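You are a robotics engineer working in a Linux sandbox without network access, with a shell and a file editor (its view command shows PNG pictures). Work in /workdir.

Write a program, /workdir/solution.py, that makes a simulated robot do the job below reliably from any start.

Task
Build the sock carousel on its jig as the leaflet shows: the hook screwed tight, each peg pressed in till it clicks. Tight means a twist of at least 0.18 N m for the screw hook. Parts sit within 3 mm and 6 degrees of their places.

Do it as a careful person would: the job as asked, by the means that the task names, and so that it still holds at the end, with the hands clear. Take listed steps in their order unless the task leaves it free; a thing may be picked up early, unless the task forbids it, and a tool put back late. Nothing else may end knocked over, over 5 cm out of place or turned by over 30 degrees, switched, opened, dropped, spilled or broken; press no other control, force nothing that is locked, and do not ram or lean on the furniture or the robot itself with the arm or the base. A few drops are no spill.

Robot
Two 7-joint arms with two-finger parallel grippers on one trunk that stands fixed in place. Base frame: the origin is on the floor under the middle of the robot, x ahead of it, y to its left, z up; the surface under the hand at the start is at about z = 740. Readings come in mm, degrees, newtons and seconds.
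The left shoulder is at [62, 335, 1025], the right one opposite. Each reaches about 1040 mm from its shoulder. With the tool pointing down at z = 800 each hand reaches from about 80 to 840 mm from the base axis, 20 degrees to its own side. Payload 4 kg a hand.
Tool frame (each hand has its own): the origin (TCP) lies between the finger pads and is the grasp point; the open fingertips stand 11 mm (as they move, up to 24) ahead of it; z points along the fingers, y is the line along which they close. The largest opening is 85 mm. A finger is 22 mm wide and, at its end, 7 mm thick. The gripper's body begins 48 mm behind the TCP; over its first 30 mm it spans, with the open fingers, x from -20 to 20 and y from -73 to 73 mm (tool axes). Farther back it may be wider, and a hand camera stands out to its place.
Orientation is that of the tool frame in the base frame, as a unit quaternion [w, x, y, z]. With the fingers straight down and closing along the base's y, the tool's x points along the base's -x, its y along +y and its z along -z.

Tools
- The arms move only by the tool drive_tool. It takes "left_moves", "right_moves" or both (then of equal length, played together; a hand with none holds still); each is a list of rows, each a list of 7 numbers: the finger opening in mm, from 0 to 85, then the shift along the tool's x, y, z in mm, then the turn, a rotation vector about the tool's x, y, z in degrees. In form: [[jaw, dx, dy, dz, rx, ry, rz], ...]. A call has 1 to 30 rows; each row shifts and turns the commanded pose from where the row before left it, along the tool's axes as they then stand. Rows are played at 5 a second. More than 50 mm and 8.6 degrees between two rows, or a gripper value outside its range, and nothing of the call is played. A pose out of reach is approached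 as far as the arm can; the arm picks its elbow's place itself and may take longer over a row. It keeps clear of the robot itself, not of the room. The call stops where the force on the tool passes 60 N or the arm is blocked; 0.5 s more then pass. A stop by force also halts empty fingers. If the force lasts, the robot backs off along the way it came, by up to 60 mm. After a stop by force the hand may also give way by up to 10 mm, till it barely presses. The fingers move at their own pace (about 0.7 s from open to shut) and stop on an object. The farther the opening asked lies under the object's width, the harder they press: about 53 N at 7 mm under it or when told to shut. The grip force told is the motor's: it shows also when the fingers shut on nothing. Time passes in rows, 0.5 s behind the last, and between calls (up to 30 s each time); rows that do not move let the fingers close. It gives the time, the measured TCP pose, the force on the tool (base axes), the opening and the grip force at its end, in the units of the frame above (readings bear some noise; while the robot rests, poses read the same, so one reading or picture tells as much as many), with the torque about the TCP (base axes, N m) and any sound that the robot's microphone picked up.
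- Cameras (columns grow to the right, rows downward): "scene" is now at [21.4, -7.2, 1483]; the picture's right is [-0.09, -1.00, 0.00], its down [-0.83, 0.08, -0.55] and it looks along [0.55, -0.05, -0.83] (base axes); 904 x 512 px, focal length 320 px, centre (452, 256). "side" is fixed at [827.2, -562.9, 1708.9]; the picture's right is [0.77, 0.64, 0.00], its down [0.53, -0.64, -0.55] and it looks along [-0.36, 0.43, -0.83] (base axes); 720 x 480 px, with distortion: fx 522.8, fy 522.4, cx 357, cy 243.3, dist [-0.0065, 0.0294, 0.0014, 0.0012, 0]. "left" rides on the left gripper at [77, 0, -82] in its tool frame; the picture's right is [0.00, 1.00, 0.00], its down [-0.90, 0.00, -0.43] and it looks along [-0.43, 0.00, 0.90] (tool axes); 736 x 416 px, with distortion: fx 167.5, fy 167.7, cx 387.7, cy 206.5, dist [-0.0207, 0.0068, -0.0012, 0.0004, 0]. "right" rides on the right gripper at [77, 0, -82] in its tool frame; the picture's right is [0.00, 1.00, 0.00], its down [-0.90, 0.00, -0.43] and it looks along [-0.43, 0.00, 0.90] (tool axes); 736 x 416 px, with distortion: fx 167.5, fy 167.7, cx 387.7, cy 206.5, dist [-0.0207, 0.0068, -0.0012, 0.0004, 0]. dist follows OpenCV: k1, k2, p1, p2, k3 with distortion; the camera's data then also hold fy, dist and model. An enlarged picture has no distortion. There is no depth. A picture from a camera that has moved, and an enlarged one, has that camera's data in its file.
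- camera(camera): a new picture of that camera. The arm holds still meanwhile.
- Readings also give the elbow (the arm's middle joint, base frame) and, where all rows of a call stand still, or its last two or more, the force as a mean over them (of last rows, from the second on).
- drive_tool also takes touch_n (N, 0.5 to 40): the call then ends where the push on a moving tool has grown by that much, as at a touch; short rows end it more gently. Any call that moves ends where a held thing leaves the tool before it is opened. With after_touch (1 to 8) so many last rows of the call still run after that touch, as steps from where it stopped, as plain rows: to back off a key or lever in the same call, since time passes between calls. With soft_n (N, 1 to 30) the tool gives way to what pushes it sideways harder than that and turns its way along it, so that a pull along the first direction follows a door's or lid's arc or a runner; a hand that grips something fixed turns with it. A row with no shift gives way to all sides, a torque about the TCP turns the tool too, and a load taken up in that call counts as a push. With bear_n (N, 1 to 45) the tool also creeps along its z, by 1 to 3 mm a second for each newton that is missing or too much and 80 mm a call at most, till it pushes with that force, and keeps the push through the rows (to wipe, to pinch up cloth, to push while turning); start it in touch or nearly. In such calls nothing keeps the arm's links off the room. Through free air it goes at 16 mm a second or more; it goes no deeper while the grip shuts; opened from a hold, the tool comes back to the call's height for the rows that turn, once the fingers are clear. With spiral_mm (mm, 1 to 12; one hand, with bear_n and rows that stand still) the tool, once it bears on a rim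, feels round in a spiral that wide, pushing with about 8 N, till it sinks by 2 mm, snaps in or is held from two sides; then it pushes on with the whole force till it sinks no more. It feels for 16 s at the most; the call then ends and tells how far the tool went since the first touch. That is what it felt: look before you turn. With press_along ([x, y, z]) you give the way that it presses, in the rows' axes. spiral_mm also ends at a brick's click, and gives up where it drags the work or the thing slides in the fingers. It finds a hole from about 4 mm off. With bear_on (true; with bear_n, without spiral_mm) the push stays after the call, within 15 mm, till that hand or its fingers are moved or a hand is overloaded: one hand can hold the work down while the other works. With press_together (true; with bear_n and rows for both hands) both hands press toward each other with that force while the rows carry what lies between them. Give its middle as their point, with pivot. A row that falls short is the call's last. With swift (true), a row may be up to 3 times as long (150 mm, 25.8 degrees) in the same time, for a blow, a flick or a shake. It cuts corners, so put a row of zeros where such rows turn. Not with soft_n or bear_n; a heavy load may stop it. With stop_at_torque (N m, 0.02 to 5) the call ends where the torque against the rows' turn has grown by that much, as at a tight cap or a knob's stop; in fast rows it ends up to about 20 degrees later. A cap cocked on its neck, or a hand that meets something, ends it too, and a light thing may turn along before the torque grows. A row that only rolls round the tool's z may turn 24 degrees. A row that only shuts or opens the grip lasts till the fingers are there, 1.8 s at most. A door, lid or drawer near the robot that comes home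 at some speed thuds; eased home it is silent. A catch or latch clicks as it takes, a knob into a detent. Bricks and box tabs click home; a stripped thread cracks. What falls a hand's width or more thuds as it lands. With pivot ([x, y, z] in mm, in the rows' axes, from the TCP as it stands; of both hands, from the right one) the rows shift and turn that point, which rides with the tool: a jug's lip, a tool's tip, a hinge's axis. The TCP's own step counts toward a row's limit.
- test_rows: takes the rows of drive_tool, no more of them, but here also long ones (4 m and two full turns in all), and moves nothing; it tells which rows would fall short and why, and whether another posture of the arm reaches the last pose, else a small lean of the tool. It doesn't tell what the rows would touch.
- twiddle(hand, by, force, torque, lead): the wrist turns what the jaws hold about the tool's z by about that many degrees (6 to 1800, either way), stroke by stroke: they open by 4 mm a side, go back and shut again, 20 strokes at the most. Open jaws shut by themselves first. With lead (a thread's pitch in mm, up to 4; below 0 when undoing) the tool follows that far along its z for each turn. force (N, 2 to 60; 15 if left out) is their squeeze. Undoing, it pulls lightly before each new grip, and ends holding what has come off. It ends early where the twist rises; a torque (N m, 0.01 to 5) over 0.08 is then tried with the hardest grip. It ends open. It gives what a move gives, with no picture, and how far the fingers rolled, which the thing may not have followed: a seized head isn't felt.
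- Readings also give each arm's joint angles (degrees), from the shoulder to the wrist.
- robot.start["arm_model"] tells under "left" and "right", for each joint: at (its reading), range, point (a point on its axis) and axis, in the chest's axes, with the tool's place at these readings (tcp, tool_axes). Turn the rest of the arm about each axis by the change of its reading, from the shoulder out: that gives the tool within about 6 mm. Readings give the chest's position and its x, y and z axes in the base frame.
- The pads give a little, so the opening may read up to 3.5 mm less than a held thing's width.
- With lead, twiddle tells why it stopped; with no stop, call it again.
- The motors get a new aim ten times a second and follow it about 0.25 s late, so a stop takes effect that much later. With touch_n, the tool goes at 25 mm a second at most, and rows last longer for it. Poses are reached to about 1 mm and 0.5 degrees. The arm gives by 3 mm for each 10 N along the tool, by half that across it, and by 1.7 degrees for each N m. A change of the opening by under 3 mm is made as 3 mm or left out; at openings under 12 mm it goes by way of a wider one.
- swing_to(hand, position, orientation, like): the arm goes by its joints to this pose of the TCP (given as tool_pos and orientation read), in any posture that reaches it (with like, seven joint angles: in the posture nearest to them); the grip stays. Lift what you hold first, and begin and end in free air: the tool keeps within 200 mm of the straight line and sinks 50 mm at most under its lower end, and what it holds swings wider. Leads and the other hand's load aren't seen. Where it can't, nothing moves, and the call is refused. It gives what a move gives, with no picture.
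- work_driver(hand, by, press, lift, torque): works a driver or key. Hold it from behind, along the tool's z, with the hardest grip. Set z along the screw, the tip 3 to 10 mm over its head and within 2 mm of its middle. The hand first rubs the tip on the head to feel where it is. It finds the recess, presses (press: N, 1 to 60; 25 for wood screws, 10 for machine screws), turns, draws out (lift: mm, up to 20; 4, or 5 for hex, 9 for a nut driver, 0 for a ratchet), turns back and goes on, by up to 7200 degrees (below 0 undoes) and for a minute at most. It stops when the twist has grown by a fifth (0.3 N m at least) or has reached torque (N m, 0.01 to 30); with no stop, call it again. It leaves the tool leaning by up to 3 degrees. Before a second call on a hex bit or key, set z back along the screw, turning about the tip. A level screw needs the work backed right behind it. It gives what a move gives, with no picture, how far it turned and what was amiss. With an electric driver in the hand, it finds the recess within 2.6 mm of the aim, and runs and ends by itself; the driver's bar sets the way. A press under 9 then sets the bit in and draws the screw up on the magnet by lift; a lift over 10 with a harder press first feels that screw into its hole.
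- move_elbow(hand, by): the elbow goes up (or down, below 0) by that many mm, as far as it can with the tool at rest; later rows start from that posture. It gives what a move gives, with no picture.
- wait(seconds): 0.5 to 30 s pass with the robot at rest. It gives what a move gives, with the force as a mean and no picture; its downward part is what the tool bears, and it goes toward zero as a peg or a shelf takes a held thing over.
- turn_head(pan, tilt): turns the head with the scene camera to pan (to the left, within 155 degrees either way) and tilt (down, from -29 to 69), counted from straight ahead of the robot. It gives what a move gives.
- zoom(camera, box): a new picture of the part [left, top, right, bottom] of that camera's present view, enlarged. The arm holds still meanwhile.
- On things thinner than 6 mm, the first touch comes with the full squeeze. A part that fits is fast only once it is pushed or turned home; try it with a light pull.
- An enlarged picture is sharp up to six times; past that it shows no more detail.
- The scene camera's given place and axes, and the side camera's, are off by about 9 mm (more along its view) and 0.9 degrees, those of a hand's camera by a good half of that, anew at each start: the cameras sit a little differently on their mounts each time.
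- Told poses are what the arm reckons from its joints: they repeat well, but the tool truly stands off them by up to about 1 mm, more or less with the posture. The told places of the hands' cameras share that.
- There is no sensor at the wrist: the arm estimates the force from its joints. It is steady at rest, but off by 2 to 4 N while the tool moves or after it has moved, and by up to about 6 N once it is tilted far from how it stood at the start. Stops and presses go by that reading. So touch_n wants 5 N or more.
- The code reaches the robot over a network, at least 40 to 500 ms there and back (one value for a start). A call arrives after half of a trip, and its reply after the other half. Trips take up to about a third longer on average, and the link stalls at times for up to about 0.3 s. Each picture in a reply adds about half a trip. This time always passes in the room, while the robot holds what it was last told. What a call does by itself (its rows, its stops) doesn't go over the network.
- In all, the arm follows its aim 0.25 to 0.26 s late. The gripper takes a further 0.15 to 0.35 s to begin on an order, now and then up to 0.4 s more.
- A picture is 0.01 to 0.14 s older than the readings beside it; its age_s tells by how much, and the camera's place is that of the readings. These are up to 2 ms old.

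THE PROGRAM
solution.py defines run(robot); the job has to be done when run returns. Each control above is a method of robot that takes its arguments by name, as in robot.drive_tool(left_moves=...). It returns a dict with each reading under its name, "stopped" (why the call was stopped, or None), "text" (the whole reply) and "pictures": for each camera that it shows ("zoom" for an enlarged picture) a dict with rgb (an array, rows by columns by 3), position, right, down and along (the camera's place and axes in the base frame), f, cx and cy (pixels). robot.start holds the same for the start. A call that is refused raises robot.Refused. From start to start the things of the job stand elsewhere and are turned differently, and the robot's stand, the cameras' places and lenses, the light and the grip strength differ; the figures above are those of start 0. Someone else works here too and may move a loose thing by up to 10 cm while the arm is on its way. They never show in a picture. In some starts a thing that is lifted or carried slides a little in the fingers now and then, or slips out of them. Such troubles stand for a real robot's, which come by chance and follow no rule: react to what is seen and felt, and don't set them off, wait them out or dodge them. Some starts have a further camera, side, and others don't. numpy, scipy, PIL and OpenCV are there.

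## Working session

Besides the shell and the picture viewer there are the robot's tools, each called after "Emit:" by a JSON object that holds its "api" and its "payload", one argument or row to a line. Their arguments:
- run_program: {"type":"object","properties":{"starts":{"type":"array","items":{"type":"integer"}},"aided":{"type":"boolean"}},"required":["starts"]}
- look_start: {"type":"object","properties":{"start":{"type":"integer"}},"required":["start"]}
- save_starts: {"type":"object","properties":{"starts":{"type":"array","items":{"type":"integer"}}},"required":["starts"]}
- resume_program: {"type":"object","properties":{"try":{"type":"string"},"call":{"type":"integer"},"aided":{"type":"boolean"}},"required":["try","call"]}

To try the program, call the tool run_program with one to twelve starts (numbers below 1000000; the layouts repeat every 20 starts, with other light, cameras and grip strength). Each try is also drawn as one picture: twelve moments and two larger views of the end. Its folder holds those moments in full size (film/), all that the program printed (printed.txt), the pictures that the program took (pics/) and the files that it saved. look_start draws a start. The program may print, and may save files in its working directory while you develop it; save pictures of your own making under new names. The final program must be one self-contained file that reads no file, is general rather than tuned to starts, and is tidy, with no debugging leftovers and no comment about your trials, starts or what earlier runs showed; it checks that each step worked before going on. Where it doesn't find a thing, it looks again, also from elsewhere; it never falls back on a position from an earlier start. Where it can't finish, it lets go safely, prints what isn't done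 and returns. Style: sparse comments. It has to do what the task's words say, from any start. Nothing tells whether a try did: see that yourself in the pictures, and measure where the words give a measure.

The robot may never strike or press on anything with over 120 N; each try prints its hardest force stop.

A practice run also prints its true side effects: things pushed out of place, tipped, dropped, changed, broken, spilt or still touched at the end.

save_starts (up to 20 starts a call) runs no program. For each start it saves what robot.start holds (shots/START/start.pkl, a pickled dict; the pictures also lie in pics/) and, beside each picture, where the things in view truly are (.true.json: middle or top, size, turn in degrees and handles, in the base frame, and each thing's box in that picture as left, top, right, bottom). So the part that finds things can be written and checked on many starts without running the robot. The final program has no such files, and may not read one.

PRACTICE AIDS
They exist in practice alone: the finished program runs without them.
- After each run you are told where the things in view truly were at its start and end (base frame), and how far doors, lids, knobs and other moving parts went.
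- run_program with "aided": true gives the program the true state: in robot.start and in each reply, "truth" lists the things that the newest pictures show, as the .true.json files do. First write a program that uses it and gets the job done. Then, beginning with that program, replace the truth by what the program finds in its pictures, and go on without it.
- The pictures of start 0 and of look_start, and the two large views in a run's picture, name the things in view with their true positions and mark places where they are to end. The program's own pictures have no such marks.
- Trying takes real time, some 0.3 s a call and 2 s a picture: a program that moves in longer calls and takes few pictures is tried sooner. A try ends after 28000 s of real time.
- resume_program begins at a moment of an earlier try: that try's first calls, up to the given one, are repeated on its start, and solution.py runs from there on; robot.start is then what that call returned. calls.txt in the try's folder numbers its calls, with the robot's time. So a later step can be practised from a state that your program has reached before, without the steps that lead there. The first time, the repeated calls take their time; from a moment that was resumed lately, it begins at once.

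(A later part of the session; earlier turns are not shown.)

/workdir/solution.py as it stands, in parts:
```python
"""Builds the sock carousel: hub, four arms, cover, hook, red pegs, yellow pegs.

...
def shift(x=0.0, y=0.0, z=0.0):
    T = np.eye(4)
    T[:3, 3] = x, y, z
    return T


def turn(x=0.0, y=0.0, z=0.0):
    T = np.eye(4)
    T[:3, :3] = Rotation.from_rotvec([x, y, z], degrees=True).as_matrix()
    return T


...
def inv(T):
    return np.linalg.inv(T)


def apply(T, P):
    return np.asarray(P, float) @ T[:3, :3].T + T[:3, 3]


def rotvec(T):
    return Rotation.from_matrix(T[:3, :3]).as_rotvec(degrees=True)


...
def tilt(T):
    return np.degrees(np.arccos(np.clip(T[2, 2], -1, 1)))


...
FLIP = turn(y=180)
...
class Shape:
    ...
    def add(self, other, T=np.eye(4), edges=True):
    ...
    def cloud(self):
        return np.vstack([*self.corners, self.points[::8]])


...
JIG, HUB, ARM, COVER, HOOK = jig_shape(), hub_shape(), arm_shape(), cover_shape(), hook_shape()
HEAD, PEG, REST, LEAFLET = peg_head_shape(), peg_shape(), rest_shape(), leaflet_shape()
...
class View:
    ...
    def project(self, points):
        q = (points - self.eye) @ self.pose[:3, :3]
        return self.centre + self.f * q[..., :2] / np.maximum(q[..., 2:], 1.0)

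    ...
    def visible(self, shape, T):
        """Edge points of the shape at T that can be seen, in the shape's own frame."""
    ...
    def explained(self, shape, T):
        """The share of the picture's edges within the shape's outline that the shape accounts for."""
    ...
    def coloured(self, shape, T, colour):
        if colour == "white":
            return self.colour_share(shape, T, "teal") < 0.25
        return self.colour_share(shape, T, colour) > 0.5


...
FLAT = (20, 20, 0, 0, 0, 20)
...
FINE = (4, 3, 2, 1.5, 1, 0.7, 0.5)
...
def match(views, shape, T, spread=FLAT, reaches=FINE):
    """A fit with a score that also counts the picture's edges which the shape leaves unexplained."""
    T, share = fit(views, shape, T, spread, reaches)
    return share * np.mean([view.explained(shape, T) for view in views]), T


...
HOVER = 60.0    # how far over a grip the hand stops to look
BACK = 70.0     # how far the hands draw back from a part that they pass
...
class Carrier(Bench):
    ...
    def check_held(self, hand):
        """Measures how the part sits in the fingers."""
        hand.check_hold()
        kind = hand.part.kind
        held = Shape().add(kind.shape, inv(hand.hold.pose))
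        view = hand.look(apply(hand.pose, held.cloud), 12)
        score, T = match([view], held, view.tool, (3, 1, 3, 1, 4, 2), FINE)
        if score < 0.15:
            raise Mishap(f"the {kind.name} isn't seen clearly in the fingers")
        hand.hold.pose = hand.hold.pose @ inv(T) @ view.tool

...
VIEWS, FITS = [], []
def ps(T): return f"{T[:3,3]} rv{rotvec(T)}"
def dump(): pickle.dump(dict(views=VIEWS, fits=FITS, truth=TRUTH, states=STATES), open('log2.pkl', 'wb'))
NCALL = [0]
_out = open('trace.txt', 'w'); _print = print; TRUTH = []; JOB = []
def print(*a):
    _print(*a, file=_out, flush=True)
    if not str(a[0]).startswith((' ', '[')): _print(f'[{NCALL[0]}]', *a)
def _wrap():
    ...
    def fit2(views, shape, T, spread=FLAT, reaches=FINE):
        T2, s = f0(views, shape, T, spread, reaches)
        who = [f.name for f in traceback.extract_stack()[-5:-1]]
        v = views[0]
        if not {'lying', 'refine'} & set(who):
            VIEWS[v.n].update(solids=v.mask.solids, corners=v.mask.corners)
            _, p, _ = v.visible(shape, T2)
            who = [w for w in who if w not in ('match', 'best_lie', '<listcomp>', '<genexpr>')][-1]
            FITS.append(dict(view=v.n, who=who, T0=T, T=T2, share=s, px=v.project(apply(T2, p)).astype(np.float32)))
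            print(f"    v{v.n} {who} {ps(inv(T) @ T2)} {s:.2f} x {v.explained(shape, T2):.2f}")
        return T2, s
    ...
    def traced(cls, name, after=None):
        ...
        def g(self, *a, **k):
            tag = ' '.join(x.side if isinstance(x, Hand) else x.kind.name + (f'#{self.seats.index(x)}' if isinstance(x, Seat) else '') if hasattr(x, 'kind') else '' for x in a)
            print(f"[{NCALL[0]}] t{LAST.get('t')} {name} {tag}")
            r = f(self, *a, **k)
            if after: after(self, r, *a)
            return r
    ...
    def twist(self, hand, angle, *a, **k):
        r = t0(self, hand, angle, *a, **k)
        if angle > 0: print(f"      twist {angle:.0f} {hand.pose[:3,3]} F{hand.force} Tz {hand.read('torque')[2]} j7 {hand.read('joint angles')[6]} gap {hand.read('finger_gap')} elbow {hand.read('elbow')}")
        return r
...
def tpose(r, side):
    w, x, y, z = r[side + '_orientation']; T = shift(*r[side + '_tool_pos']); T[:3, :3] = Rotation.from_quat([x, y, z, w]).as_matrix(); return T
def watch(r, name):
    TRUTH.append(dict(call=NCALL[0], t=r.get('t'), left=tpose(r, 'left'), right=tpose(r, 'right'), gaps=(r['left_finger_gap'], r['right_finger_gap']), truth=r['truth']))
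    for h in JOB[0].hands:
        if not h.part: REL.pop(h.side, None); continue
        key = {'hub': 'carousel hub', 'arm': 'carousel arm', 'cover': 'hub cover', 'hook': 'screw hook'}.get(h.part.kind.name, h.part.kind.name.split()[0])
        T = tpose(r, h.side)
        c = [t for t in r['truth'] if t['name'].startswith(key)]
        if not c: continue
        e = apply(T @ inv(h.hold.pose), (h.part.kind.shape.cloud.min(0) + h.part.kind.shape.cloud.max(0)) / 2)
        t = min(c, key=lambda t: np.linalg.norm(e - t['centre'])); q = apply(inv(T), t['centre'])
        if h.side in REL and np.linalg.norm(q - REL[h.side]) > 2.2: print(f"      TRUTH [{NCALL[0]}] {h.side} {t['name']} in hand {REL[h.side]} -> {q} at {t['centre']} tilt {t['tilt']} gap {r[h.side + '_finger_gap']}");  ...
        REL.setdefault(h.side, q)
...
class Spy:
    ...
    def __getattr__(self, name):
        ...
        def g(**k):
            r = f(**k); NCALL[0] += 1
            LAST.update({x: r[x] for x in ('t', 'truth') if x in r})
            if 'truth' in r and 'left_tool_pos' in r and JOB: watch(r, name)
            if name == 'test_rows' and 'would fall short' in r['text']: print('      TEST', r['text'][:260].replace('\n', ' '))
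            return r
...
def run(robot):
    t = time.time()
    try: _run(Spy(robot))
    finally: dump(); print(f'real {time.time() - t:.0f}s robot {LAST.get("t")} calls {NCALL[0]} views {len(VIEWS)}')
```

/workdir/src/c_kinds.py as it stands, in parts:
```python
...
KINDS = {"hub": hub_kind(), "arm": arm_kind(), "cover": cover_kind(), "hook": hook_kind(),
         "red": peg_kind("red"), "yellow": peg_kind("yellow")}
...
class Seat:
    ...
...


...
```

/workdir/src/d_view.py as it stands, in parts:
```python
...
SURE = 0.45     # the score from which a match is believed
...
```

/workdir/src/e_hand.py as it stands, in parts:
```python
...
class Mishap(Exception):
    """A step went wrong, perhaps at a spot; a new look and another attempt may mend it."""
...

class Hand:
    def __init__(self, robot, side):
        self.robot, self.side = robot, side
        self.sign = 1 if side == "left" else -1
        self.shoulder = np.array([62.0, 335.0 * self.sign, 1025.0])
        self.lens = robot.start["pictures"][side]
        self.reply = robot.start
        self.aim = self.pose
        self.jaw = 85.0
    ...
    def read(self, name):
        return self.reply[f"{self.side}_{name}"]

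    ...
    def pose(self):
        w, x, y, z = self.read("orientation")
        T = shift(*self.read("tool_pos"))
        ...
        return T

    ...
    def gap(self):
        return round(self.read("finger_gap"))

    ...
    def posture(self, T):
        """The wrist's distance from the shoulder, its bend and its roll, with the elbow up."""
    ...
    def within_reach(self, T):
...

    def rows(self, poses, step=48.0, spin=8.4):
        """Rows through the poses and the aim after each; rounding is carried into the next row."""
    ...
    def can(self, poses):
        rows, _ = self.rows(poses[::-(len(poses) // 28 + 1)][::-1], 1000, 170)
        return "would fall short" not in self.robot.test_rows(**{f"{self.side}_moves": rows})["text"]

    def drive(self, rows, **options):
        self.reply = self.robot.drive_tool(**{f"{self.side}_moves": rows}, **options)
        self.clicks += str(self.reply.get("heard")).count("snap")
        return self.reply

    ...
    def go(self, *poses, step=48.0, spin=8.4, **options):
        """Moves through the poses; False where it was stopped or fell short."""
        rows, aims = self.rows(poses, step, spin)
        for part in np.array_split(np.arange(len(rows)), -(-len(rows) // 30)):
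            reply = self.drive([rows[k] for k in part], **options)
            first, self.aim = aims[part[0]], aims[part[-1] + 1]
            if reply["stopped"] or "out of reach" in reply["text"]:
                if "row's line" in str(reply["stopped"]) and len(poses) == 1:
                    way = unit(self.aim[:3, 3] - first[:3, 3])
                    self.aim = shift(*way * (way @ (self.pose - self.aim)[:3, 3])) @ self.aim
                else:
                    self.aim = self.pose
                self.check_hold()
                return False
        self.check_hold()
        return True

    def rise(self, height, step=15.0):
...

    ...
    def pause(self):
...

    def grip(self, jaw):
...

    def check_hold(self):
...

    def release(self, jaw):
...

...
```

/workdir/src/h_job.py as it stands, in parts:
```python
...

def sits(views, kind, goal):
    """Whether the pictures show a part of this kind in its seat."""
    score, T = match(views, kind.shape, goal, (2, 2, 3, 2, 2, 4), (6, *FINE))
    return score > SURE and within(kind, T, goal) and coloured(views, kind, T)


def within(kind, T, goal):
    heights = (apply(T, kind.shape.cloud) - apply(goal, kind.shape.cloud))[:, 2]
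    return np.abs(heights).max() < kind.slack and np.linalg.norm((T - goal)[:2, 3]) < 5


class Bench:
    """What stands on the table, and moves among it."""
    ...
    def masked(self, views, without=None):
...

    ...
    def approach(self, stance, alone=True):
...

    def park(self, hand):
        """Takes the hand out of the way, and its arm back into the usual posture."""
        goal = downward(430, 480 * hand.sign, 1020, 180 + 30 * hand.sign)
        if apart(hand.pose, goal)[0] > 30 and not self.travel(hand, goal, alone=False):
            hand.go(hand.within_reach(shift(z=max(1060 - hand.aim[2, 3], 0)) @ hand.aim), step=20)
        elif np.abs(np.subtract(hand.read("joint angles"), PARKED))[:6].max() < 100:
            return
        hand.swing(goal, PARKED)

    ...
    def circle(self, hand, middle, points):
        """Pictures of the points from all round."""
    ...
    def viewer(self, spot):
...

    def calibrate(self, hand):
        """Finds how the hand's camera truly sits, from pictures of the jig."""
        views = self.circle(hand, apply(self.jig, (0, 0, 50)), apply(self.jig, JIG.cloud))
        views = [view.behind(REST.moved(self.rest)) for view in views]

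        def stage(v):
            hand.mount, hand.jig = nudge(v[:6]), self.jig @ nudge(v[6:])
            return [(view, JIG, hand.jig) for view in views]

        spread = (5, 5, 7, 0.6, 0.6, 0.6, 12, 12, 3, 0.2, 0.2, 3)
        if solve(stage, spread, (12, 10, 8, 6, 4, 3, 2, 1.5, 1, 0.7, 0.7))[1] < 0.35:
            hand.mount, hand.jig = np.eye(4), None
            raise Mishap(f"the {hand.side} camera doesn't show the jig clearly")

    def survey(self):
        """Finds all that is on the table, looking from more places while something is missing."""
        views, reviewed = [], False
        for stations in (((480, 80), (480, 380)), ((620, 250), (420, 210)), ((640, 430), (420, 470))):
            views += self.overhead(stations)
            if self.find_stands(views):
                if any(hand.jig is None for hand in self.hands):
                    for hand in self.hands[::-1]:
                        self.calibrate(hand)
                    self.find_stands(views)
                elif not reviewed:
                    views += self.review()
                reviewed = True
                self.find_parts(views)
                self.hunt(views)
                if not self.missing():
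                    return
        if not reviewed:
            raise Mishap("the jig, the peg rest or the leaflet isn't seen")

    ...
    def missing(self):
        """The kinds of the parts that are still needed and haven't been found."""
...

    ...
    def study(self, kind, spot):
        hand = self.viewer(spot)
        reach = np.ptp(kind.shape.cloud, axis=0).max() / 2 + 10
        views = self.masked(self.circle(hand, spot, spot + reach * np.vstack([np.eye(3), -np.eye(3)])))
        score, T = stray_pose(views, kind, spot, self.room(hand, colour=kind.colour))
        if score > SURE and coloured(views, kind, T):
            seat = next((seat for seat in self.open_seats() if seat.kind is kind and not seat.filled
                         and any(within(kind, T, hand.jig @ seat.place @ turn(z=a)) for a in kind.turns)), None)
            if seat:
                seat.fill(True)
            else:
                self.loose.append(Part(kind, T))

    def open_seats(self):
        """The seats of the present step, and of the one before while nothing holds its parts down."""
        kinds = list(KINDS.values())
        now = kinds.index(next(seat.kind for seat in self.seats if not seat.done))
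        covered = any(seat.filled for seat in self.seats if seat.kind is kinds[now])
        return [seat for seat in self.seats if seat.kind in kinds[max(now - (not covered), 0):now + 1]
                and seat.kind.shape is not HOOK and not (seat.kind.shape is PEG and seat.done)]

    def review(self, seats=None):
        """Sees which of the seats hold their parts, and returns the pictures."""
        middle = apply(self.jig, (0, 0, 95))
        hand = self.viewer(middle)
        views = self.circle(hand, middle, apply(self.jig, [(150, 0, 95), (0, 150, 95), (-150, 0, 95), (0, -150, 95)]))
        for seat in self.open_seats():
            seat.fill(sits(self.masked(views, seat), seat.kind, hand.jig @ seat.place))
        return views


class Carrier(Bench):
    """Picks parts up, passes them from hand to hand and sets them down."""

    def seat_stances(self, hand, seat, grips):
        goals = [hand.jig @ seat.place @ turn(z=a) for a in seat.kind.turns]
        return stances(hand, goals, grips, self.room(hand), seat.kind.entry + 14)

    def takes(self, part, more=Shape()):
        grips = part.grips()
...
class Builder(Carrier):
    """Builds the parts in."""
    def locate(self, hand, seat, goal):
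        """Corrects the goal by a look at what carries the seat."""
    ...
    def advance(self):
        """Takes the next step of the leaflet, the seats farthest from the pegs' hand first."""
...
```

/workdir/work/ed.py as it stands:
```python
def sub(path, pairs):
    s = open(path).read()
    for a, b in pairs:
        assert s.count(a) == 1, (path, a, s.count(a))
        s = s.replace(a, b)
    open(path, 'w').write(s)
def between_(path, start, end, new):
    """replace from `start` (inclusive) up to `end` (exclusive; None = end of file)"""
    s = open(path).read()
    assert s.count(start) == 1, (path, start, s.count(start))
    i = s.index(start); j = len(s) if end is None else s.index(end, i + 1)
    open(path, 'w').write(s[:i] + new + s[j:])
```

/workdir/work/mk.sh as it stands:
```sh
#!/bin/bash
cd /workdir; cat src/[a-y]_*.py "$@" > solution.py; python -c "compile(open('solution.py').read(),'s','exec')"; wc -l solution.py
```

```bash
        free = (take for take in sorted(takes, key=lambda take: take.strain) if take.squeeze < np.inf)
        return cheapest((take.strain + take.squeeze + 0.25,
                         lambda t=take: min(self.best_pass(t.hand, t.grip, gives)[1] / 4, 5), take)
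                        for take in islice(free, 20))[0]

    def sight(self, hand, part, lies):
        """Looks closely at a loose part and corrects its pose; returns by how much."""
        kind, before = part.kind, part.pose
        views = self.masked([hand.look(apply(part.pose, kind.shape.cloud), 14)], part)
        if part.lie:
            ground = part.pose @ inv(part.lie.pose)
            ground[2, 3] = hand.jig[2, 3]
            score, lie, ground = best_lie(views, lies, ground, (8, 6, *FINE))
            pose = ground @ lie.pose
        else:
            lie, spot = None, shift(*part.middle)
            score, T = match(views, kind.shape.moved(inv(spot) @ before), spot, (10, 10, 1.5, 0, 0, 10))
            pose = T @ inv(spot) @ before
        if score < SURE or not coloured(views, kind, pose):
            raise Mishap(f"the {kind.name} isn't where it was", part.middle)
        part.pose, part.lie = pose, lie
        return max(apart(before, pose))

    def grasp(self, plan):
        """Grips the part that plan() names, planning anew if it lies otherwise than thought."""
        for _ in range(4):
            part, take = plan()
            if take is None:
                break
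            hand, grip = take.hand, take.grip
            hand.jaw = take.jaw
            self.approach(take)
            if self.sight(hand, part, part.kind.lies) > 8:
                continue
            tool = part.pose @ grip.pose @ hand.bias
            hand.go(shift(z=HOVER - 8) @ tool)
            hand.go(tool, step=8, touch_n=8)
            if (hand.pose - tool)[2, 3] > 3:
                hand.failed.append(tool)
                raise Mishap(f"the fingers met something on the way to the {part.kind.name}", part.middle)
            if self.sight(hand, part, [part.lie]) > 6:
                raise Mishap(f"the {part.kind.name} has moved")
            hand.grip(0)
            if abs(hand.gap - grip.width) > 4:
                hand.release(take.jaw)
                hand.failed.append(tool)
                raise Mishap(f"the fingers didn't shut squarely on the {part.kind.name}", part.middle)
            self.loose.remove(part)
            hand.part, hand.hold, hand.misses = part, Grip(grip.pose, grip.width), 0
            return hand
        raise Mishap(f"the {part.kind.name} can't be gripped", part.middle)

    def fetch(self, plan):
        hand = self.grasp(plan)
        if not hand.rise(max(HOVER, hand.part.kind.entry + 25)):
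            raise Mishap(f"the {hand.part.kind.name} didn't come up")
        self.check_held(hand)
        return hand

    def check_held(self, hand):
        """Measures how the part sits in the fingers."""
        held, spread = hand.load, (1.5, 0.7, 4, 1, 4, 2)
        view = hand.look(apply(hand.pose, held.cloud), 14)
        view.mask = gripper_shape(hand.gap, False).moved(view.tool)
        score, T = match([view], held, view.tool, spread)
        if score < 0.65:
            starts = [view.tool @ nudge((x, 0, z, 0, a, 0)) for x, z, a in product((0, -7, 7), (0, 7), (0, -14, 14))]
            score, T = max((match([view], held, start, spread) for start in starts), key=lambda entry: entry[0])
        if score > SURE:
            hand.hold.pose = hand.hold.pose @ inv(T) @ view.tool

    def set_down(self, hand):
        """Lays the held part on a free spot of the table, within reach of both hands if there is one."""
        part, room = hand.part, self.room(hand)
        spots = np.array([(self.jig[0, 3] + x, self.jig[1, 3] + y, TABLE + 8)
                          for x in range(-40, 160, 45) for y in range(-450, 451, 45)])
        needed = np.ptp(part.kind.shape.cloud, axis=0).max() / 2 + 35
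        free = room.clearance(spots, needed + 40) - needed
        lowest = max(hand.load.cloud[:, 2].max(), finger_reach(hand.gap) + 2)
        ways = [(lie.pose, lie, 0) for lie in part.kind.lies if lie.yaws]
        ways.append((downward(0, 0, lowest) @ inv(hand.hold.pose), None, 5))
        options = []
        for (x, y, _), width in zip(spots[free > 0], free[free > 0]):
            far = max(np.hypot(*(h.shoulder[:2] - (x, y))) for h in self.hands)
            for (pose, lie, more), yaw in product(ways, range(0, 360, 30)):
                for stance in stances(hand, [shift(x, y, hand.jig[2, 3]) @ turn(z=yaw) @ pose], [hand.hold], room):
                    cost = stance.strain + more + 4 * ramp(far, 600, 850) - width / 40
                    options.append((cost, lambda s=stance: s.squeeze, (stance, lie)))
        found, _ = cheapest(options)
        if found is None:
            raise GiveUp(f"there is no room to set the {part.kind.name} down")
        stance, part.lie = found
        self.approach(stance)
        hand.go(shift(z=-3) @ stance.tool @ hand.bias, step=4, touch_n=6)
        hand.release(stance.jaw)
        part.pose = stance.pose
        self.loose.append(part)
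        hand.rise(HOVER)
        if not part.lie:
            raise Mishap(f"the {part.kind.name} may have tipped over")

    def make_way(self):
        """Moves parts that the carousel's arms would hem in while they can still be reached."""
        arms = Shape()
        for seat in self.seats:
            if seat.kind.shape is ARM and not seat.filled:
                arms.add(ARM, self.jig @ seat.place, False)
        for part in [part for part in self.loose if part.lie and arms.solids]:
            if not easiest(self.takes(part, arms)) and easiest(self.takes(part)):
                self.set_down(self.fetch(lambda: (part, easiest(self.takes(part)))))

    def pass_on(self, giver, seat):
        """Gives the part to the other hand, in a grip that suits the seat. False where there is none."""
        taker, part = self.other(giver), giver.part
        plan, _ = self.best_pass(giver, giver.hold, self.seat_stances(taker, seat, seat.kind.grips))
        if plan is None:
            return False
        grip, (opening, jaw), pose = plan
        for hand, tool, back in ((giver, pose @ giver.hold.pose, 0), (taker, pose @ grip.pose, BACK)):
            if not self.travel(hand, tool @ shift(z=-back), tool @ shift(z=back - BACK), alone=hand is giver):
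                hand.failed.append(tool)
                raise Blocked(f"the hands can't meet to pass the {part.kind.name}")
            taker.jaw = jaw
        self.check_held(giver)
        pose = giver.pose @ inv(giver.bias) @ inv(giver.hold.pose)
        view = taker.look(apply(pose, part.kind.shape.cloud)).behind(gripper_shape(giver.gap).moved(giver.pose))
        pose, share = fit([view], part.kind.shape, pose, (2, 2, 2, 1, 1, 1))
        tool = pose @ grip.pose @ taker.bias
        near = share > 0.35 and taker.go(tool @ shift(z=10 - BACK)) and taker.go(tool, step=6, touch_n=8)
        if near:
            taker.grip(0)
        if not near or abs(taker.gap - grip.width) > 4:
            taker.release(jaw)
            taker.failed.append(tool)
            raise Mishap(f"the {taker.side} hand can't take the {part.kind.name}")
        taker.part, taker.hold, taker.misses = part, Grip(grip.pose, grip.width), 0
        giver.release(opening)
        giver.go(giver.aim @ shift(z=-BACK), step=12)
        self.park(giver)
        self.check_held(taker)
        return True


class Builder(Carrier):
    """Builds the parts in."""

    def locate(self, hand, seat, goal):
        """Corrects the goal by a look at what carries the seat."""
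        base = seat.base
        shape, T = (base.kind.shape, hand.jig @ base.place) if base else (JIG, hand.jig)
        views = [hand.look(apply(T, shape.cloud))]
        if base:
            views = self.masked(views, base)
        if len(views[0].visible(shape, T)[0]) < 40:
            return goal
        found, share = fit(views, shape, T, (2, 2, 0, 0, 0, 0 if shape is COVER else 3))
        if share < 0.4:
            hand.failed.append(shift(z=(goal - hand.pose)[2, 3]) @ hand.pose)
            raise Mishap(f"the place for the {seat.kind.name} doesn't look as it should")
        if seat.kind.shape is ARM:
            pin = apply(goal, (-66, 0, 0))
            return shift(*apply(found @ inv(T), pin) - pin) @ goal
        return found @ inv(T) @ goal

    def insert(self, hand, seat, stance):
        """Lowers the held part into the seat, trying a little to each side where it catches."""
        kind = seat.kind
        self.approach(stance)
        for dx, dy in ((0, 0), (0, 0), (0, 0.8), (0, -0.8), (0.8, 0), (-0.8, 0)):
            self.check_held(hand)
            goal = self.locate(hand, seat, stance.pose)
            tool = goal @ shift(dx, dy) @ hand.hold.pose @ hand.bias
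            hand.go(shift(z=stance.hover) @ tool @ inv(hand.pose) @ hand.aim, step=10)
            hand.settle(shift(z=kind.entry + 2) @ tool)
            hand.go(shift(z=-kind.entry - (3 if kind.shape is PEG else 5)) @ hand.aim,
                    step=max(1.5, kind.entry / 27), touch_n=7)
            height = (hand.pose - tool)[2, 3]
            if height < (kind.entry if kind.shape is HOOK else kind.slack):
                return goal
            hand.rise(stance.hover - height, 6)
            hand.aim = hand.pose
            if height > kind.entry + 1 and dx + dy:
                break
        hand.misses += 1
        hand.failed.append(stance.tool)
        raise Mishap(f"the {kind.name} doesn't go in")

    def inspect(self, hand, seat, goal):
        if not sits(self.masked([hand.look(apply(goal, seat.kind.shape.cloud))], seat), seat.kind, goal):
            raise Mishap(f"the {seat.kind.name} doesn't seem to sit in its place")

    def fill(self, seat, parts=None):
        hand = self.holder() or self.fetch(partial(self.plan_pick, seat, parts))
        options = self.seat_stances(hand, seat, [hand.hold])
        if seat.kind.shape is HOOK:     # the first stroke needs the wrist's whole range
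            options = [stance for stance in options if 115 < hand.posture(stance.tool)[2] < 150]
        stance = easiest(options)
        if hand.misses > 1 or (stance is None and not self.pass_on(hand, seat)):
            self.set_down(hand)
        elif stance:
            clicks = hand.clicks
            goal = self.insert(hand, seat, stance)
            if seat.kind.shape is HOOK:
                return self.screw(hand, seat, True)
            hand.release(stance.jaw)
            hand.rise(45)
            self.inspect(hand, seat, goal)
            seat.fill(True)
            seat.done |= hand.clicks > clicks

    def fit_hook(self, seat):
        """Puts the hook on the stud and screws it down, or goes on where it already stands there."""
        for part in self.loose:
            T = inv(self.jig @ seat.place) @ part.pose
            if part.kind is seat.kind and np.hypot(*T[:2, 3]) < 5 and tilt(T) < 8 and abs(T[2, 3]) < 12:
                part.pose = self.jig @ seat.place @ shift(*T[:3, 3]) @ turn(z=heading(T))
                hand = self.grasp(lambda: (part, easiest(t for t in self.takes(part) if t.grip in RING_GRIPS)))
                return self.screw(hand, seat, T[2, 3] > 6)
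        self.fill(seat)

    def twist(self, hand, angle, drop=0.0, **options):
        """Rolls the tool about its axis; clockwise from above is positive."""
        start, n = hand.aim, int(np.ceil(abs(angle) / (12 if options else 22.5)))
        return hand.go(*[start @ shift(z=drop * k / n) @ turn(z=angle * k / n) for k in range(1, n + 1)],
                       spin=24, **options)

    def regrip(self, hand, low):
        """Takes the hook's ring anew, by half turns, with the wrist's roll just above `low`."""
        part, back = hand.part, (hand.posture(hand.aim)[2] - low) // 180 * 180
        if back:
            hand.release(62)
            self.twist(hand, back)
            hand.grip(0)
            hand.part, hand.hold.pose = part, hand.hold.pose @ turn(z=back)
            hand.check_hold()

    def tighten(self, hand):
        """Tightens the snug hook with the hub in the middle of its play on the key.

        Turning back drags the hub to one end of the play; a push keeps it in the middle afterward.
        """
        def must(moved):
            if not moved:
                raise Mishap("the hand was stopped while it turned the hook")

        self.regrip(hand, -115)
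        must(self.twist(hand, -78) and self.twist(hand, 3.8))
        hand.pause()
        slack = hand.read("torque")[2]
        must(hand.go(hand.aim @ shift(z=9), step=3) and self.twist(hand, 40))
        for _ in range(18):
            must(self.twist(hand, 4))
            hand.pause()
            if hand.read("torque")[2] - slack > TIGHT:
                return True
        hand.rise(9)
        return False

    def screw(self, hand, seat, fresh):
        """Screws the hook, which the hand holds on the stud, down till it is tight."""
        try:
            if fresh:
                hand.go(hand.aim @ shift(z=4.5), step=1.5)
                self.twist(hand, hand.posture(hand.aim)[2] + 95, 3)
            for _ in range(18):
                self.regrip(hand, -20)
                free = self.twist(hand, hand.posture(hand.aim)[2] + 95, 0.7, stop_at_torque=0.3)
                if not free and self.tighten(hand):
                    break
            else:
                raise Mishap("the hook doesn't get tight")
            yaw = heading(inv(hand.jig) @ hand.pose @ inv(hand.hold.pose))
        finally:
            hand.release(40)
            hand.rise(70)
        seat.place = shift(z=seat.place[2, 3]) @ turn(z=yaw)
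        self.inspect(hand, seat, hand.jig @ seat.place)
        seat.fill(True)

    def press(self, seats):
        """Presses pegs home with shut fingertips. Of two, each hand holds the carousel down for the other."""
        options = [[stance for hand in self.hands
                    for stance in stances(hand, [hand.jig @ seat.place], THUMBS, self.room(hand, seat), 25)]
                   for seat in seats]
        chosen, _ = cheapest((sum(s.strain for s in group), partial(crowding, group), group)
                             for group in product(*options) if len({s.hand for s in group}) == len(group))
        if chosen is None:
            raise Mishap(f"a {seats[0].kind.name} can't be reached to press it")
        hands, tools = [stance.hand for stance in chosen], []
        for seat, stance, hand in zip(seats, chosen, hands):
            hand.jaw = 0.0
            self.approach(stance, alone=not tools)
            tools.append(self.locate(hand, seat, stance.pose) @ stance.grip.pose @ hand.bias)
        for hand, tool in zip(hands, tools):
            hand.go(shift(z=5) @ tool @ inv(hand.pose) @ hand.aim, step=6)
            hand.pause()
        unloaded = [hand.force for hand in hands]
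        self.together(hands, -9)
        for hand, seat, zero, tool in zip(hands, seats, unloaded, tools):
            if not seat.done:
                seat.done = self.push_home(hand, zero, tool) and self.spare_clicks(seat)
        self.together(hands, 40)
        for hand, seat, stance in zip(hands, seats, chosen):
            if not seat.done:
                hand.failed.append(stance.tool)
                raise Mishap(f"a {seat.kind.name} didn't click")

    def push_home(self, hand, zero, tool):
        """Pushes down till a click, or with more force than any catch needs."""
        start, clicks, push = hand.aim, hand.clicks, np.zeros(3)
        while hand.clicks == clicks and push[2] < 49 and (start - hand.aim)[2, 3] < 45:
            step = shift(*np.clip(push[:2] / 5, -1, 1), -3 if push[2] < 40 else -1.5)
            if not hand.go(step @ hand.aim):
                break
            hand.pause()
            push = hand.force - zero
        on_top = abs((hand.pose - tool)[2, 3]) < 7
        hand.go(start, step=5)
        return on_top and (hand.clicks > clicks or push[2] > 45)

    def spare_clicks(self, seat):
        """Whether a click was heard that no other peg accounts for. A third full push counts as well."""
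        seat.pushes += 1
        return sum(hand.clicks for hand in self.hands) > sum(s.done for s in self.seats if s.kind.shape is PEG) \
            or seat.pushes > 2

    def together(self, hands, height):
        """Moves the hands up or down at once."""
        moves = {}
        for hand in hands:
            moves[f"{hand.side}_moves"], aims = hand.rows([shift(z=height * k / 6) @ hand.aim for k in range(1, 7)])
            hand.aim = aims[-1]
        reply = self.robot.drive_tool(**moves)
        hands[0].clicks += str(reply.get("heard")).count("snap")
        for hand in hands:
            hand.reply = reply
        if reply["stopped"]:
            raise Mishap("the hands were stopped at the pegs")

    def advance(self):
        """Takes the next step of the leaflet, the seats farthest from the pegs' hand first."""
        kind = next(seat.kind for seat in self.seats if not seat.done)
        shoulder = self.hands[int(self.rest[1, 3] < self.jig[1, 3])].shoulder
        todo = sorted((seat for seat in self.seats if seat.kind is kind and not seat.done),
                      key=lambda seat: -np.linalg.norm((self.jig @ seat.place)[:3, 3] - shoulder))
        empty, holder = [seat for seat in todo if not seat.filled], self.holder()
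        if holder and (holder.part.kind is not kind or not empty):
            self.set_down(holder)
        elif kind.shape is HOOK:
            self.fit_hook(todo[0])
        elif kind.shape is not PEG:
            self.fill(todo[0])
        elif empty:
            self.fill_slot(todo, empty)
        elif kind is KINDS["red"]:
            self.press(todo[:1])
        else:
            alike = [seat for seat in self.seats if seat.kind is kind]
            self.press([todo[0], min(alike, key=lambda seat: seat.place[:2, 3] @ todo[0].place[:2, 3])])

    def fill_slot(self, todo, empty):
        """A peg for a slot that is hard to serve goes by way of a near one, where the other hand takes it."""
        def cost(parts, seat):
            return direct([take for part in parts for take in self.takes(part)], self.gives(seat))[1]

        holder = self.holder()
        if holder:
            served = (seat for seat in empty if easiest(self.seat_stances(holder, seat, [holder.hold])))
            return self.fill(next(served, empty[0]))
        far, pegs = empty[0], [part for part in self.loose if part.kind is empty[0].kind]
        straight = cost(pegs, far)
        for near in todo[:todo.index(far):-1] if straight > 3 else ():
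            part = Part(near.kind, self.jig @ near.place)
            was, near.filled = near.filled, False
            if cost([part], far) < straight - 1:
                if was:
                    self.loose.append(part)
                    return self.fill(far, [part])
                if cost(pegs, near) < 3:
                    return self.fill(near)
            near.filled = was
        return self.fill(far)

    def withdraw(self):
        """Takes both hands out of the way, wherever they were stopped."""
        for hand in sorted(self.hands, key=lambda hand: bool(hand.part)):
            hand.pause()
            hand.aim = hand.pose
            if hand.pose[2, 3] < 1000 and not hand.part:
                hand.go(hand.within_reach(hand.aim @ shift(z=-BACK)), step=10)
            hand.check_hold()
        for hand in sorted(self.hands, key=lambda hand: bool(hand.part)):
            self.park(hand)
            if not hand.part and hand.gap < 80:
                hand.grip(85)

    def build(self):
        astray, lost, best, attempts = True, True, 0, 0
        while not all(seat.done for seat in self.seats):
            progress = sum(seat.filled + seat.done for seat in self.seats)
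            if progress > best:
                best, attempts, self.doubted = progress, 0, []
                for hand in self.hands:
                    hand.failed = []
            attempts += 1
            if attempts > PATIENCE:
                raise GiveUp("one step failed again and again")
            try:
                if astray:
                    self.withdraw()
                if lost:
                    self.survey()
                    if not self.holder():
                        self.make_way()
                astray = lost = False
                self.advance()
            except (Mishap, self.robot.Refused) as mishap:
                print(f"Trying again: {mishap}.")
                astray, lost = True, lost or not isinstance(mishap, Blocked)
                if getattr(mishap, "spot", None) is not None:
                    self.doubted.append(mishap.spot)

    def finish(self):
        """Sets down what is still held and takes the hands away."""
        for _ in range(4):
            try:
                self.withdraw()
                if not self.holder():
                    return
                self.set_down(self.holder())
            except (Mishap, GiveUp, self.robot.Refused) as mishap:
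                print(f"Clearing up: {mishap}.")


E
cat > src/y_run.py <<'E'
def run(robot):
    job = Builder(robot)
    try:
        job.build()
        print("The carousel is built.")
    except GiveUp as reason:
        print(f"Stopped: {reason}. Not done:", ", ".join(seat.kind.name for seat in job.seats if not seat.done))
    job.finish()
E
python - <<'E'
exec(open('/workdir/work/ed.py').read())
sub('/workdir/src/h_job.py', [('''class GiveUp(Exception):''', '''TIGHT = 0.55    # N m as read, which leaves room for the reading's error
PATIENCE = 14   # attempts at one step


class GiveUp(Exception):''')])
sub('/workdir/src/c_kinds.py', [('''        self.filled = self.done = False
''', '''        self.filled = self.done = False
        self.pushes = 0

    def fill(self, filled):
        """A peg isn't done before it has clicked."""
        self.filled, self.done = filled, filled and self.kind.shape is not PEG
''')])
sub('/workdir/src/d_view.py', [('''    def project(self, points):''', '''    def behind(self, shape):
        """The same picture, with the shape in the way as well."""
        view = copy(self)
        view.mask = Shape().add(self.mask).add(shape, edges=False)
        return view

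    def project(self, points):''')])
sub('/workdir/src/a_geo.py', [("from functools import", "from copy import copy\nfrom functools import")])
between_('/workdir/src/e_hand.py', "    def take(self, part, hold):", "    def check_hold", '')
E
cat src/e_hand.py | sed -n 130,175p
```

```text
        return self.go(shift(z=height) @ self.aim, step=step)

    def settle(self, T):
        """Comes to the pose more closely than a single move does."""
        self.go(T @ inv(self.pose) @ self.aim, step=4)
        for gain in (0.5, 1, 1, 1):
            miss = (T - self.pose)[:2, 3]
            if np.hypot(*miss) < 0.35:
                break
            aim = shift(*gain * miss) @ self.aim
            self.go(shift(0, 3, 4) @ aim, shift(z=2) @ aim, aim, step=1.7)

    def pause(self):
        self.drive([[self.jaw, 0, 0, 0, 0, 0, 0]] * 2)

    def grip(self, jaw):
        self.jaw = float(jaw)
        self.drive([[self.jaw, 0, 0, 0, 0, 0, 0]])

    def check_hold(self):
        if self.part and (self.gap < self.hold.width - 4 or "left the tool" in str(self.reply["stopped"])):
            name, self.part = self.part.kind.name, None
            raise Mishap(f"the {name} isn't in the {self.side} hand")

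    def release(self, jaw):
        self.part = None
        self.grip(jaw)

    @property
    def load(self):
        """The held part in the tool's frame."""
        return self.part.kind.shape.moved(inv(self.hold.pose)) if self.part else Shape()

    def look(self, points, border=8.0):
        """An enlarged picture that takes in the points, with a border in mm."""
        size = np.array(self.lens["rgb"].shape[1::-1])
        q = apply(inv(self.pose @ CAMERA @ self.mount), points)
        scale = self.lens["f"] / np.maximum(q[:, 2:], 20)
        pixels = scale * q[:, :2] + [self.lens["cx"], self.lens["cy"]]
        low, high = (pixels - scale * border).min(0), (pixels + scale * border).max(0)
        return self.zoom((low + high) / 2, ((high - low) / size).max())

    def zoom(self, middle, share):
        size = np.array(self.lens["rgb"].shape[1::-1])
        half = size / 2 * np.clip(share, 1 / 6, 0.9)
        middle = np.clip(middle, half, size - half)
```

```bash
cd /workdir && python - <<'E'
exec(open('/workdir/work/ed.py').read())
H='/workdir/src/h_job.py'
between_(H, "    def open_seats(self):", "class Carrier(Bench):", '''    def open_seats(self):
        """The seats that the present step may have filled, and those whose parts nothing holds down yet."""
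        now = next(seat.kind for seat in self.seats if not seat.done)
        last = next((seat.kind for seat in self.seats[::-1] if seat.filled), None)
        return [seat for seat in self.seats if (seat.kind is now and not seat.done and now.shape is not HOOK)
                or (seat.kind is last and last.shape in (HUB, ARM))]

    def review(self):
        """Sees which of the open seats hold their parts, and returns the pictures."""
        middle = apply(self.jig, (0, 0, 95))
        hand = self.viewer(middle)
        views = self.circle(hand, middle, [apply(self.jig @ turn(z=a), (150, 0, 95)) for a in range(0, 360, 90)])
        for seat in self.open_seats():
            seat.fill(sits(self.masked(views, seat), seat.kind, hand.jig @ seat.place, seat.filled))
        return views


''')
between_(H, "def sits(views", "def within(", '''def sits(views, kind, goal, expected=False):
    """Whether the pictures show a part in its seat. One that is expected may be partly hidden."""
    score, T = match(views, kind.shape, goal, (2, 2, 3, 2, 2, 4), (6, *FINE))
    return within(kind, T, goal) and (score > 0.3 if expected else score > SURE and coloured(views, kind, T))


''')
sub(H, [
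("        views, reviewed = [], False\n", "        views, reviewed, self.loose = [], False, []\n"),
('''            seat = next((seat for seat in self.open_seats() if seat.kind is kind and not seat.filled
                         and any(within(kind, T, hand.jig @ seat.place @ turn(z=a)) for a in kind.turns)), None)
''', '''            if kind.shape is COVER and tilt(T) > 90:
                T = T @ shift(z=10) @ turn(x=180)
            seat = next((seat for seat in self.open_seats()
                         if seat.kind is kind and within(kind, T, hand.jig @ seat.place)), None)
'''),
('''        if not hand.rise(max(HOVER, hand.part.kind.entry + 25)):
            raise Mishap(f"the {hand.part.kind.name} didn't come up")
''', '''        kind = hand.part.kind
        if not hand.rise(max(HOVER, kind.entry + 25)):
            hand.release(min(hand.gap + 14, 85))
            raise Mishap(f"the {kind.name} didn't come up")
'''),
('''    def locate(self, hand, seat, goal):
        """Corrects the goal by a look at what carries the seat."""
        base = seat.base
''', '''    def locate(self, seat, stance):
        """The part's pose in the seat, corrected by a look at what carries it."""
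        hand, goal, base = stance.hand, stance.pose, seat.base
'''),
("            hand.failed.append(shift(z=(goal - hand.pose)[2, 3]) @ hand.pose)\n", "            hand.failed.append(stance.tool)\n"),
("            goal = self.locate(hand, seat, stance.pose)\n", "            goal = self.locate(seat, stance)\n"),
('''            if height > kind.entry + 1 and dx + dy:
                break
''', ''),
('''            if hand.pose[2, 3] < 1000 and not hand.part:
                hand.go(hand.within_reach(hand.aim @ shift(z=-BACK)), step=10)
            hand.check_hold()
''', '''            hand.check_hold()
            if hand.pose[2, 3] < 1000:
                away = shift(z=40) @ hand.aim if hand.part else hand.aim @ shift(z=-BACK)
                hand.go(hand.within_reach(away), step=5, touch_n=12)
'''),
])
between_(H, "        hands, tools = [stance.hand", "    def advance(self):", '''        hands, tops = [stance.hand for stance in chosen], {}
        for seat, stance, hand in zip(seats, chosen, hands):
            hand.jaw = 0.0
            self.approach(stance, alone=not tops)
            tops[hand] = self.locate(seat, stance) @ stance.grip.pose @ hand.bias
        for hand in hands:
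            hand.go(shift(z=5) @ tops[hand] @ inv(hand.pose) @ hand.aim, step=6)
            hand.pause()
        unloaded = {hand: hand.force for hand in hands}
        pressing = [hand for hand, seat in zip(hands, seats) if not seat.done]
        due, full = self.clicks + len(pressing), set()
        self.together(hands, -10)
        for hand in pressing * 2:       # a click may come from the other hand's peg
            if self.clicks < due and hand not in full and self.push(hand, unloaded[hand], tops[hand]):
                full.add(hand)
        for seat in seats:
            seat.done |= self.clicks >= due or (seat.forced and len(full) == len(pressing))
            seat.forced |= len(full) == len(pressing)
        self.together(hands, 40)
        if not all(seat.done for seat in seats):
            for stance in chosen:
                stance.hand.failed.append(stance.tool)
            raise Mishap(f"a {seats[0].kind.name} didn't click")

    @property
    def clicks(self):
        return sum(hand.clicks for hand in self.hands)

    def push(self, hand, unloaded, top):
        """Pushes a peg till a click. True where, with none, it bore more than any catch needs."""
        start, clicks, force = hand.aim, hand.clicks, np.zeros(3)
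        while hand.clicks == clicks and force[2] < 49 and (start - hand.aim)[2, 3] < 45:
            if not hand.go(shift(*np.clip(force[:2] / 5, -1, 1), -3 if force[2] < 40 else -1.5) @ hand.aim):
                break
            hand.pause()
            force = hand.force - unloaded
        on_top = abs((hand.pose - top)[2, 3]) < 7
        hand.go(start, step=5)
        return on_top and force[2] > 45 and hand.clicks == clicks

    def together(self, hands, height):
        """Moves the hands up or down at once."""
        moves = {}
        for hand in hands:
            moves[f"{hand.side}_moves"], aims = hand.rows([shift(z=height * k / 6) @ hand.aim for k in range(1, 7)])
            hand.aim = aims[-1]
        reply = self.robot.drive_tool(**moves)
        hands[0].clicks += clicks_in(reply)
        for hand in hands:
            hand.reply = reply
        if reply["stopped"]:
            raise Mishap("the hands were stopped at the pegs")

''')
sub('/workdir/src/c_kinds.py', [("        self.pushes = 0\n", "        self.forced = False     # pushed with full force before, with no click: it had clicked already\n")])
sub('/workdir/src/e_hand.py', [('''self.clicks += str(self.reply.get("heard")).count("snap")''', "self.clicks += clicks_in(self.reply)"),
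("class Hand:", '''def clicks_in(reply):
    return str(reply.get("heard")).count("snap")


class Hand:''')])
E
cat > work/dbg2.py <<'E'


# ======== development only
import pickle, time, traceback, os
np.set_printoptions(precision=2, suppress=True, linewidth=200)
VIEWS, FITS, STUDIES, TRUTH, JOB, LAST, REL, STATES = [], [], [], [], [], {}, {}, {}
def ps(T): return f"{T[:3,3]} rv{rotvec(T)}"
def dump(): pickle.dump(dict(views=VIEWS, fits=FITS, truth=TRUTH, states=STATES, studies=STUDIES), open('log2.pkl', 'wb'))
NCALL = [0]
_out = open('trace.txt', 'w'); _print = print
def print(*a):
    _print(*a, file=_out, flush=True)
    if not str(a[0]).startswith((' ', '[')): _print(f'[{NCALL[0]}]', *a)
NAMES = {'hub': 'carousel hub', 'arm': 'carousel arm', 'cover': 'hub cover', 'hook': 'screw hook', 'red peg': 'red', 'yellow peg': 'yellow'}
def _kn(k): return next(n for n in KINDS if KINDS[n] is k)
def _sh(s): return (s.solids, s.corners)
def _wrap():
    global fit, stray_pose, traces, sits
    z0, d0, f0, s0, tr0, si0 = Hand.zoom, Hand.drive, fit, stray_pose, traces, sits
    def zoom(self, middle, share):
        v = z0(self, middle, share); v.n = len(VIEWS)
        VIEWS.append(dict(png=cv2.imencode('.jpg', v.rgb, [1, 97])[1], f=v.f, centre=v.centre, told=v.told, pose=v.pose, solids=v.mask.solids, corners=v.mask.corners, side=self.side, gap=self.gap, call=NCALL[0], truth=LAST.get('truth')))
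        return v
    def drive(self, rows, **o):
        r = d0(self, rows, **o)
        st = str(r['stopped'])
        if r['stopped'] or r.get('heard') or 'out of reach' in r['text']:
            st = 'touch' if 'changed by as much' in st else 'torque' if 'torque grew' in st else st[:150]
            print(f"      [{NCALL[0]}] t{r['t']} {self.side} {self.pose[:3,3]} F{self.read('force')} gap {self.gap} heard {r.get('heard')} {'OUT OF REACH' if 'out of reach' in r['text'] else ''} {st}")
        return r
    def fit2(views, shape, T, spread=FLAT, reaches=FINE):
        T2, s = f0(views, shape, T, spread, reaches)
        who = [f.name for f in traceback.extract_stack()[-7:-1]]
        v = views[0]
        if not {'lying', 'refine', 'stray_pose'} & set(who):
            _, p, _ = v.visible(shape, T2)
            who = [w for w in who if w not in ('match', 'best_lie', 'sits', 'sits2', '<listcomp>', '<genexpr>')][-1]
            FITS.append(dict(view=v.n, who=who, T0=T, T=T2, share=s, px=v.project(apply(T2, p)).astype(np.float32)))
            e = sum(w.explained(shape, T2) for w in views)
            print(f"    v{v.n} {who} {ps(inv(T) @ T2)} {s:.2f} x {e[0] / (e[1] + 1e-6):.2f}")
        return T2, s
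    def stray(views, kind, spot, alike):
        t = time.time(); r = s0(views, kind, spot, alike)
        STUDIES.append(dict(what='stray', views=[(v.n, _sh(v.mask)) for v in views], kind=_kn(kind), spot=spot, alike=_sh(alike), r=r))
        tru = [(x['centre'], x['tilt']) for v in views for x in VIEWS[v.n]['truth'] or [] if x['name'].startswith(NAMES[kind.name])]
        tru = min(tru, key=lambda x: np.linalg.norm(spot - x[0]), default=None)
        print(f"  study#{len(STUDIES) - 1} {kind.name} v{views[0].n}.. spot {spot.round()} score {r[0]:.2f}", r[1] is not None and f"mid {apply(r[1], (kind.shape.cloud.min(0) + kind.shape.cloud.max(0)) / 2)} tilt {tilt(r[1]):.0f}", 'true', tru, f'{time.time() - t:.0f}s')
        return r
    def traces2(views, colour, alike):
        r = tr0(views, colour, alike)
        STUDIES.append(dict(what='traces', views=[(v.n, _sh(v.mask)) for v in views], colour=colour, alike=_sh(alike), r=r))
        print(f"  traces#{len(STUDIES) - 1} {colour}", [x.round().tolist() for x in r])
        return r
    Hand.zoom, Hand.drive, fit, stray_pose, traces = zoom, drive, fit2, stray, traces2
    def traced(cls, name, after=None):
        f = getattr(cls, name)
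        def g(self, *a, **k):
            tag = ' '.join(x.side if isinstance(x, Hand) else x.kind.name + (f'#{self.seats.index(x)}' if isinstance(x, Seat) else '') if hasattr(x, 'kind') else '' for x in a)
            print(f"[{NCALL[0]}] t{LAST.get('t')} {name} {tag}")
            r = f(self, *a, **k)
            if after: after(self, r, *a)
            return r
        setattr(cls, name, g)
    traced(Bench, 'survey', lambda j, r: print('   ', [(p.kind.name, *p.pose[:3, 3].round().astype(int).tolist(), round(tilt(p.pose))) for p in j.loose if p.lie or tilt(p.pose) > 5 or p.kind.shape is not PEG], ''.join(p.kind.name[0] for p in j.loose if p.kind.shape is PEG), 'missing', [k.name for k in j.missing()]))
    traced(Bench, 'review', lambda j, r: print('   ', ''.join('.fD'[s.filled + s.done] for s in j.seats)))
    traced(Bench, 'calibrate', lambda j, r, h: print('   mount', ps(h.mount), 'jig', ps(inv(j.jig) @ h.jig)))
    traced(Carrier, 'grasp', lambda j, h, *a: print('    pick', h.side, h.part.kind.name, h.pose[:3, 3], 'gap', h.read('finger_gap'), 'lean', round(tilt(h.pose @ FLIP)), 'posture', np.round(h.posture(h.pose))))
    traced(Builder, 'insert', lambda j, r, h, *a: print('    miss', (h.pose - r @ h.hold.pose @ h.bias)[:3, 3], 'F', h.force, 'posture', np.round(h.posture(h.pose))))
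    for n in ('pass_on', 'set_down'): traced(Carrier, n)
    traced(Builder, 'screw'); traced(Builder, 'press')
    sw = Hand.swing
    def swing(self, T, j):
        a = self.read('joint angles'); sw(self, T, j); print('  swing', self.side, a, '->', self.read('joint angles'), self.reply['stopped'])
    Hand.swing = swing
    t0 = Builder.twist
    def twist(self, hand, angle, *a, **k):
        r = t0(self, hand, angle, *a, **k)
        if angle > 0: print(f"      twist {angle:.0f} {hand.pose[:3,3]} F{hand.force} Tz {hand.read('torque')[2]} j7 {hand.read('joint angles')[6]} gap {hand.read('finger_gap')} elbow {hand.read('elbow')}")
        return r
    Builder.twist = twist
_wrap()
def tpose(r, side):
    w, x, y, z = r[side + '_orientation']; T = shift(*r[side + '_tool_pos']); T[:3, :3] = Rotation.from_quat([x, y, z, w]).as_matrix(); return T
def watch(r, name):
    TRUTH.append(dict(call=NCALL[0], t=r.get('t'), left=tpose(r, 'left'), right=tpose(r, 'right'), gaps=(r['left_finger_gap'], r['right_finger_gap']), truth=r['truth']))
    for h in JOB[0].hands:
        if not h.part: REL.pop(h.side, None); continue
        T = tpose(r, h.side)
        c = [t for t in r['truth'] if t['name'].startswith(NAMES[h.part.kind.name])]
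        if not c: continue
        e = apply(T @ inv(h.hold.pose), (h.part.kind.shape.cloud.min(0) + h.part.kind.shape.cloud.max(0)) / 2)
        t = min(c, key=lambda t: np.linalg.norm(e - t['centre'])); q = apply(inv(T), t['centre'])
        if h.side in REL and np.linalg.norm(q - REL[h.side]) > 2.2: print(f"      TRUTH [{NCALL[0]}] {h.side} {t['name']} in hand {REL[h.side]} -> {q} at {t['centre']} tilt {t['tilt']} gap {r[h.side + '_finger_gap']}"); REL[h.side] = q
        REL.setdefault(h.side, q)
def _pp(p): return p and (_kn(p.kind), p.pose, p.kind.lies.index(p.lie) if p.lie else None)
def state(j):
    return pickle.loads(pickle.dumps(dict(jig=j.jig, rest=j.rest, leaflet=j.leaflet, seats=[(s.filled, s.done, s.place) for s in j.seats], loose=[_pp(p) for p in j.loose], doubted=j.doubted,
        hands=[dict(mount=h.mount, bias=h.bias, jig=h.jig, jaw=h.jaw, part=_pp(h.part), hold=h.part and (h.hold.pose, h.hold.width), lens={k: h.lens[k] for k in ('f', 'cx', 'cy')}) for h in j.hands])))
for _n in ('advance', 'withdraw'):
    def _w(f):
        def g(self, *a): STATES[NCALL[0]] = state(self); return f(self, *a)
        return g
    setattr(Builder, _n, _w(getattr(Builder, _n)))
_init = Bench.__init__
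def _i(self, robot): _init(self, robot); JOB.append(self)
Bench.__init__ = _i
class Spy:
    def __init__(self, robot): self._r = robot; self.start = robot.start; self.Refused = robot.Refused
    def __getattr__(self, name):
        f = getattr(self._r, name)
        def g(**k):
            NCALL[0] += 1; r = f(**k)
            LAST.update({x: r[x] for x in ('t', 'truth') if x in r})
            if 'truth' in r and 'left_tool_pos' in r and JOB: watch(r, name)
            if name == 'test_rows' and 'would fall short' in r['text']: print('      TEST', r['text'][:260].replace('\n', ' '))
            return r
        return g
_run = run
def run(robot):
    t = time.time()
    try: _run(Spy(robot))
    finally: dump(); print(f'real {time.time() - t:.0f}s robot {LAST.get("t")} calls {NCALL[0]} views {len(VIEWS)}')
E
work/mk.sh && python -m pyflakes solution.py 2>&1 | head; awk 'length>120' solution.py; grep -n 'take(\|clicked\|colour_share\|\.built(' solution.py
```

```text
1995 solution.py
python3.13: No module named pyflakes
        return [take for hand in self.hands for take in stances(hand, [part.pose], grips, self.room(hand, part).add(more))]
540:        self.forced = False     # pushed with full force before, with no click: it had clicked already
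543:        """A peg isn't done before it has clicked."""
681:def colour_share(views, shape, T, colour):
688:        return colour_share(views, kind.shape, T, "teal") < 0.25
689:    return colour_share(views, kind.shape, T, kind.colour) > 0.5
1033:            share, colour = max((colour_share(views, HEAD, rest @ hole, colour), colour) for colour in SLOTS)
1433:        survey.known = self.built()
1460:        survey.known = self.built()
```

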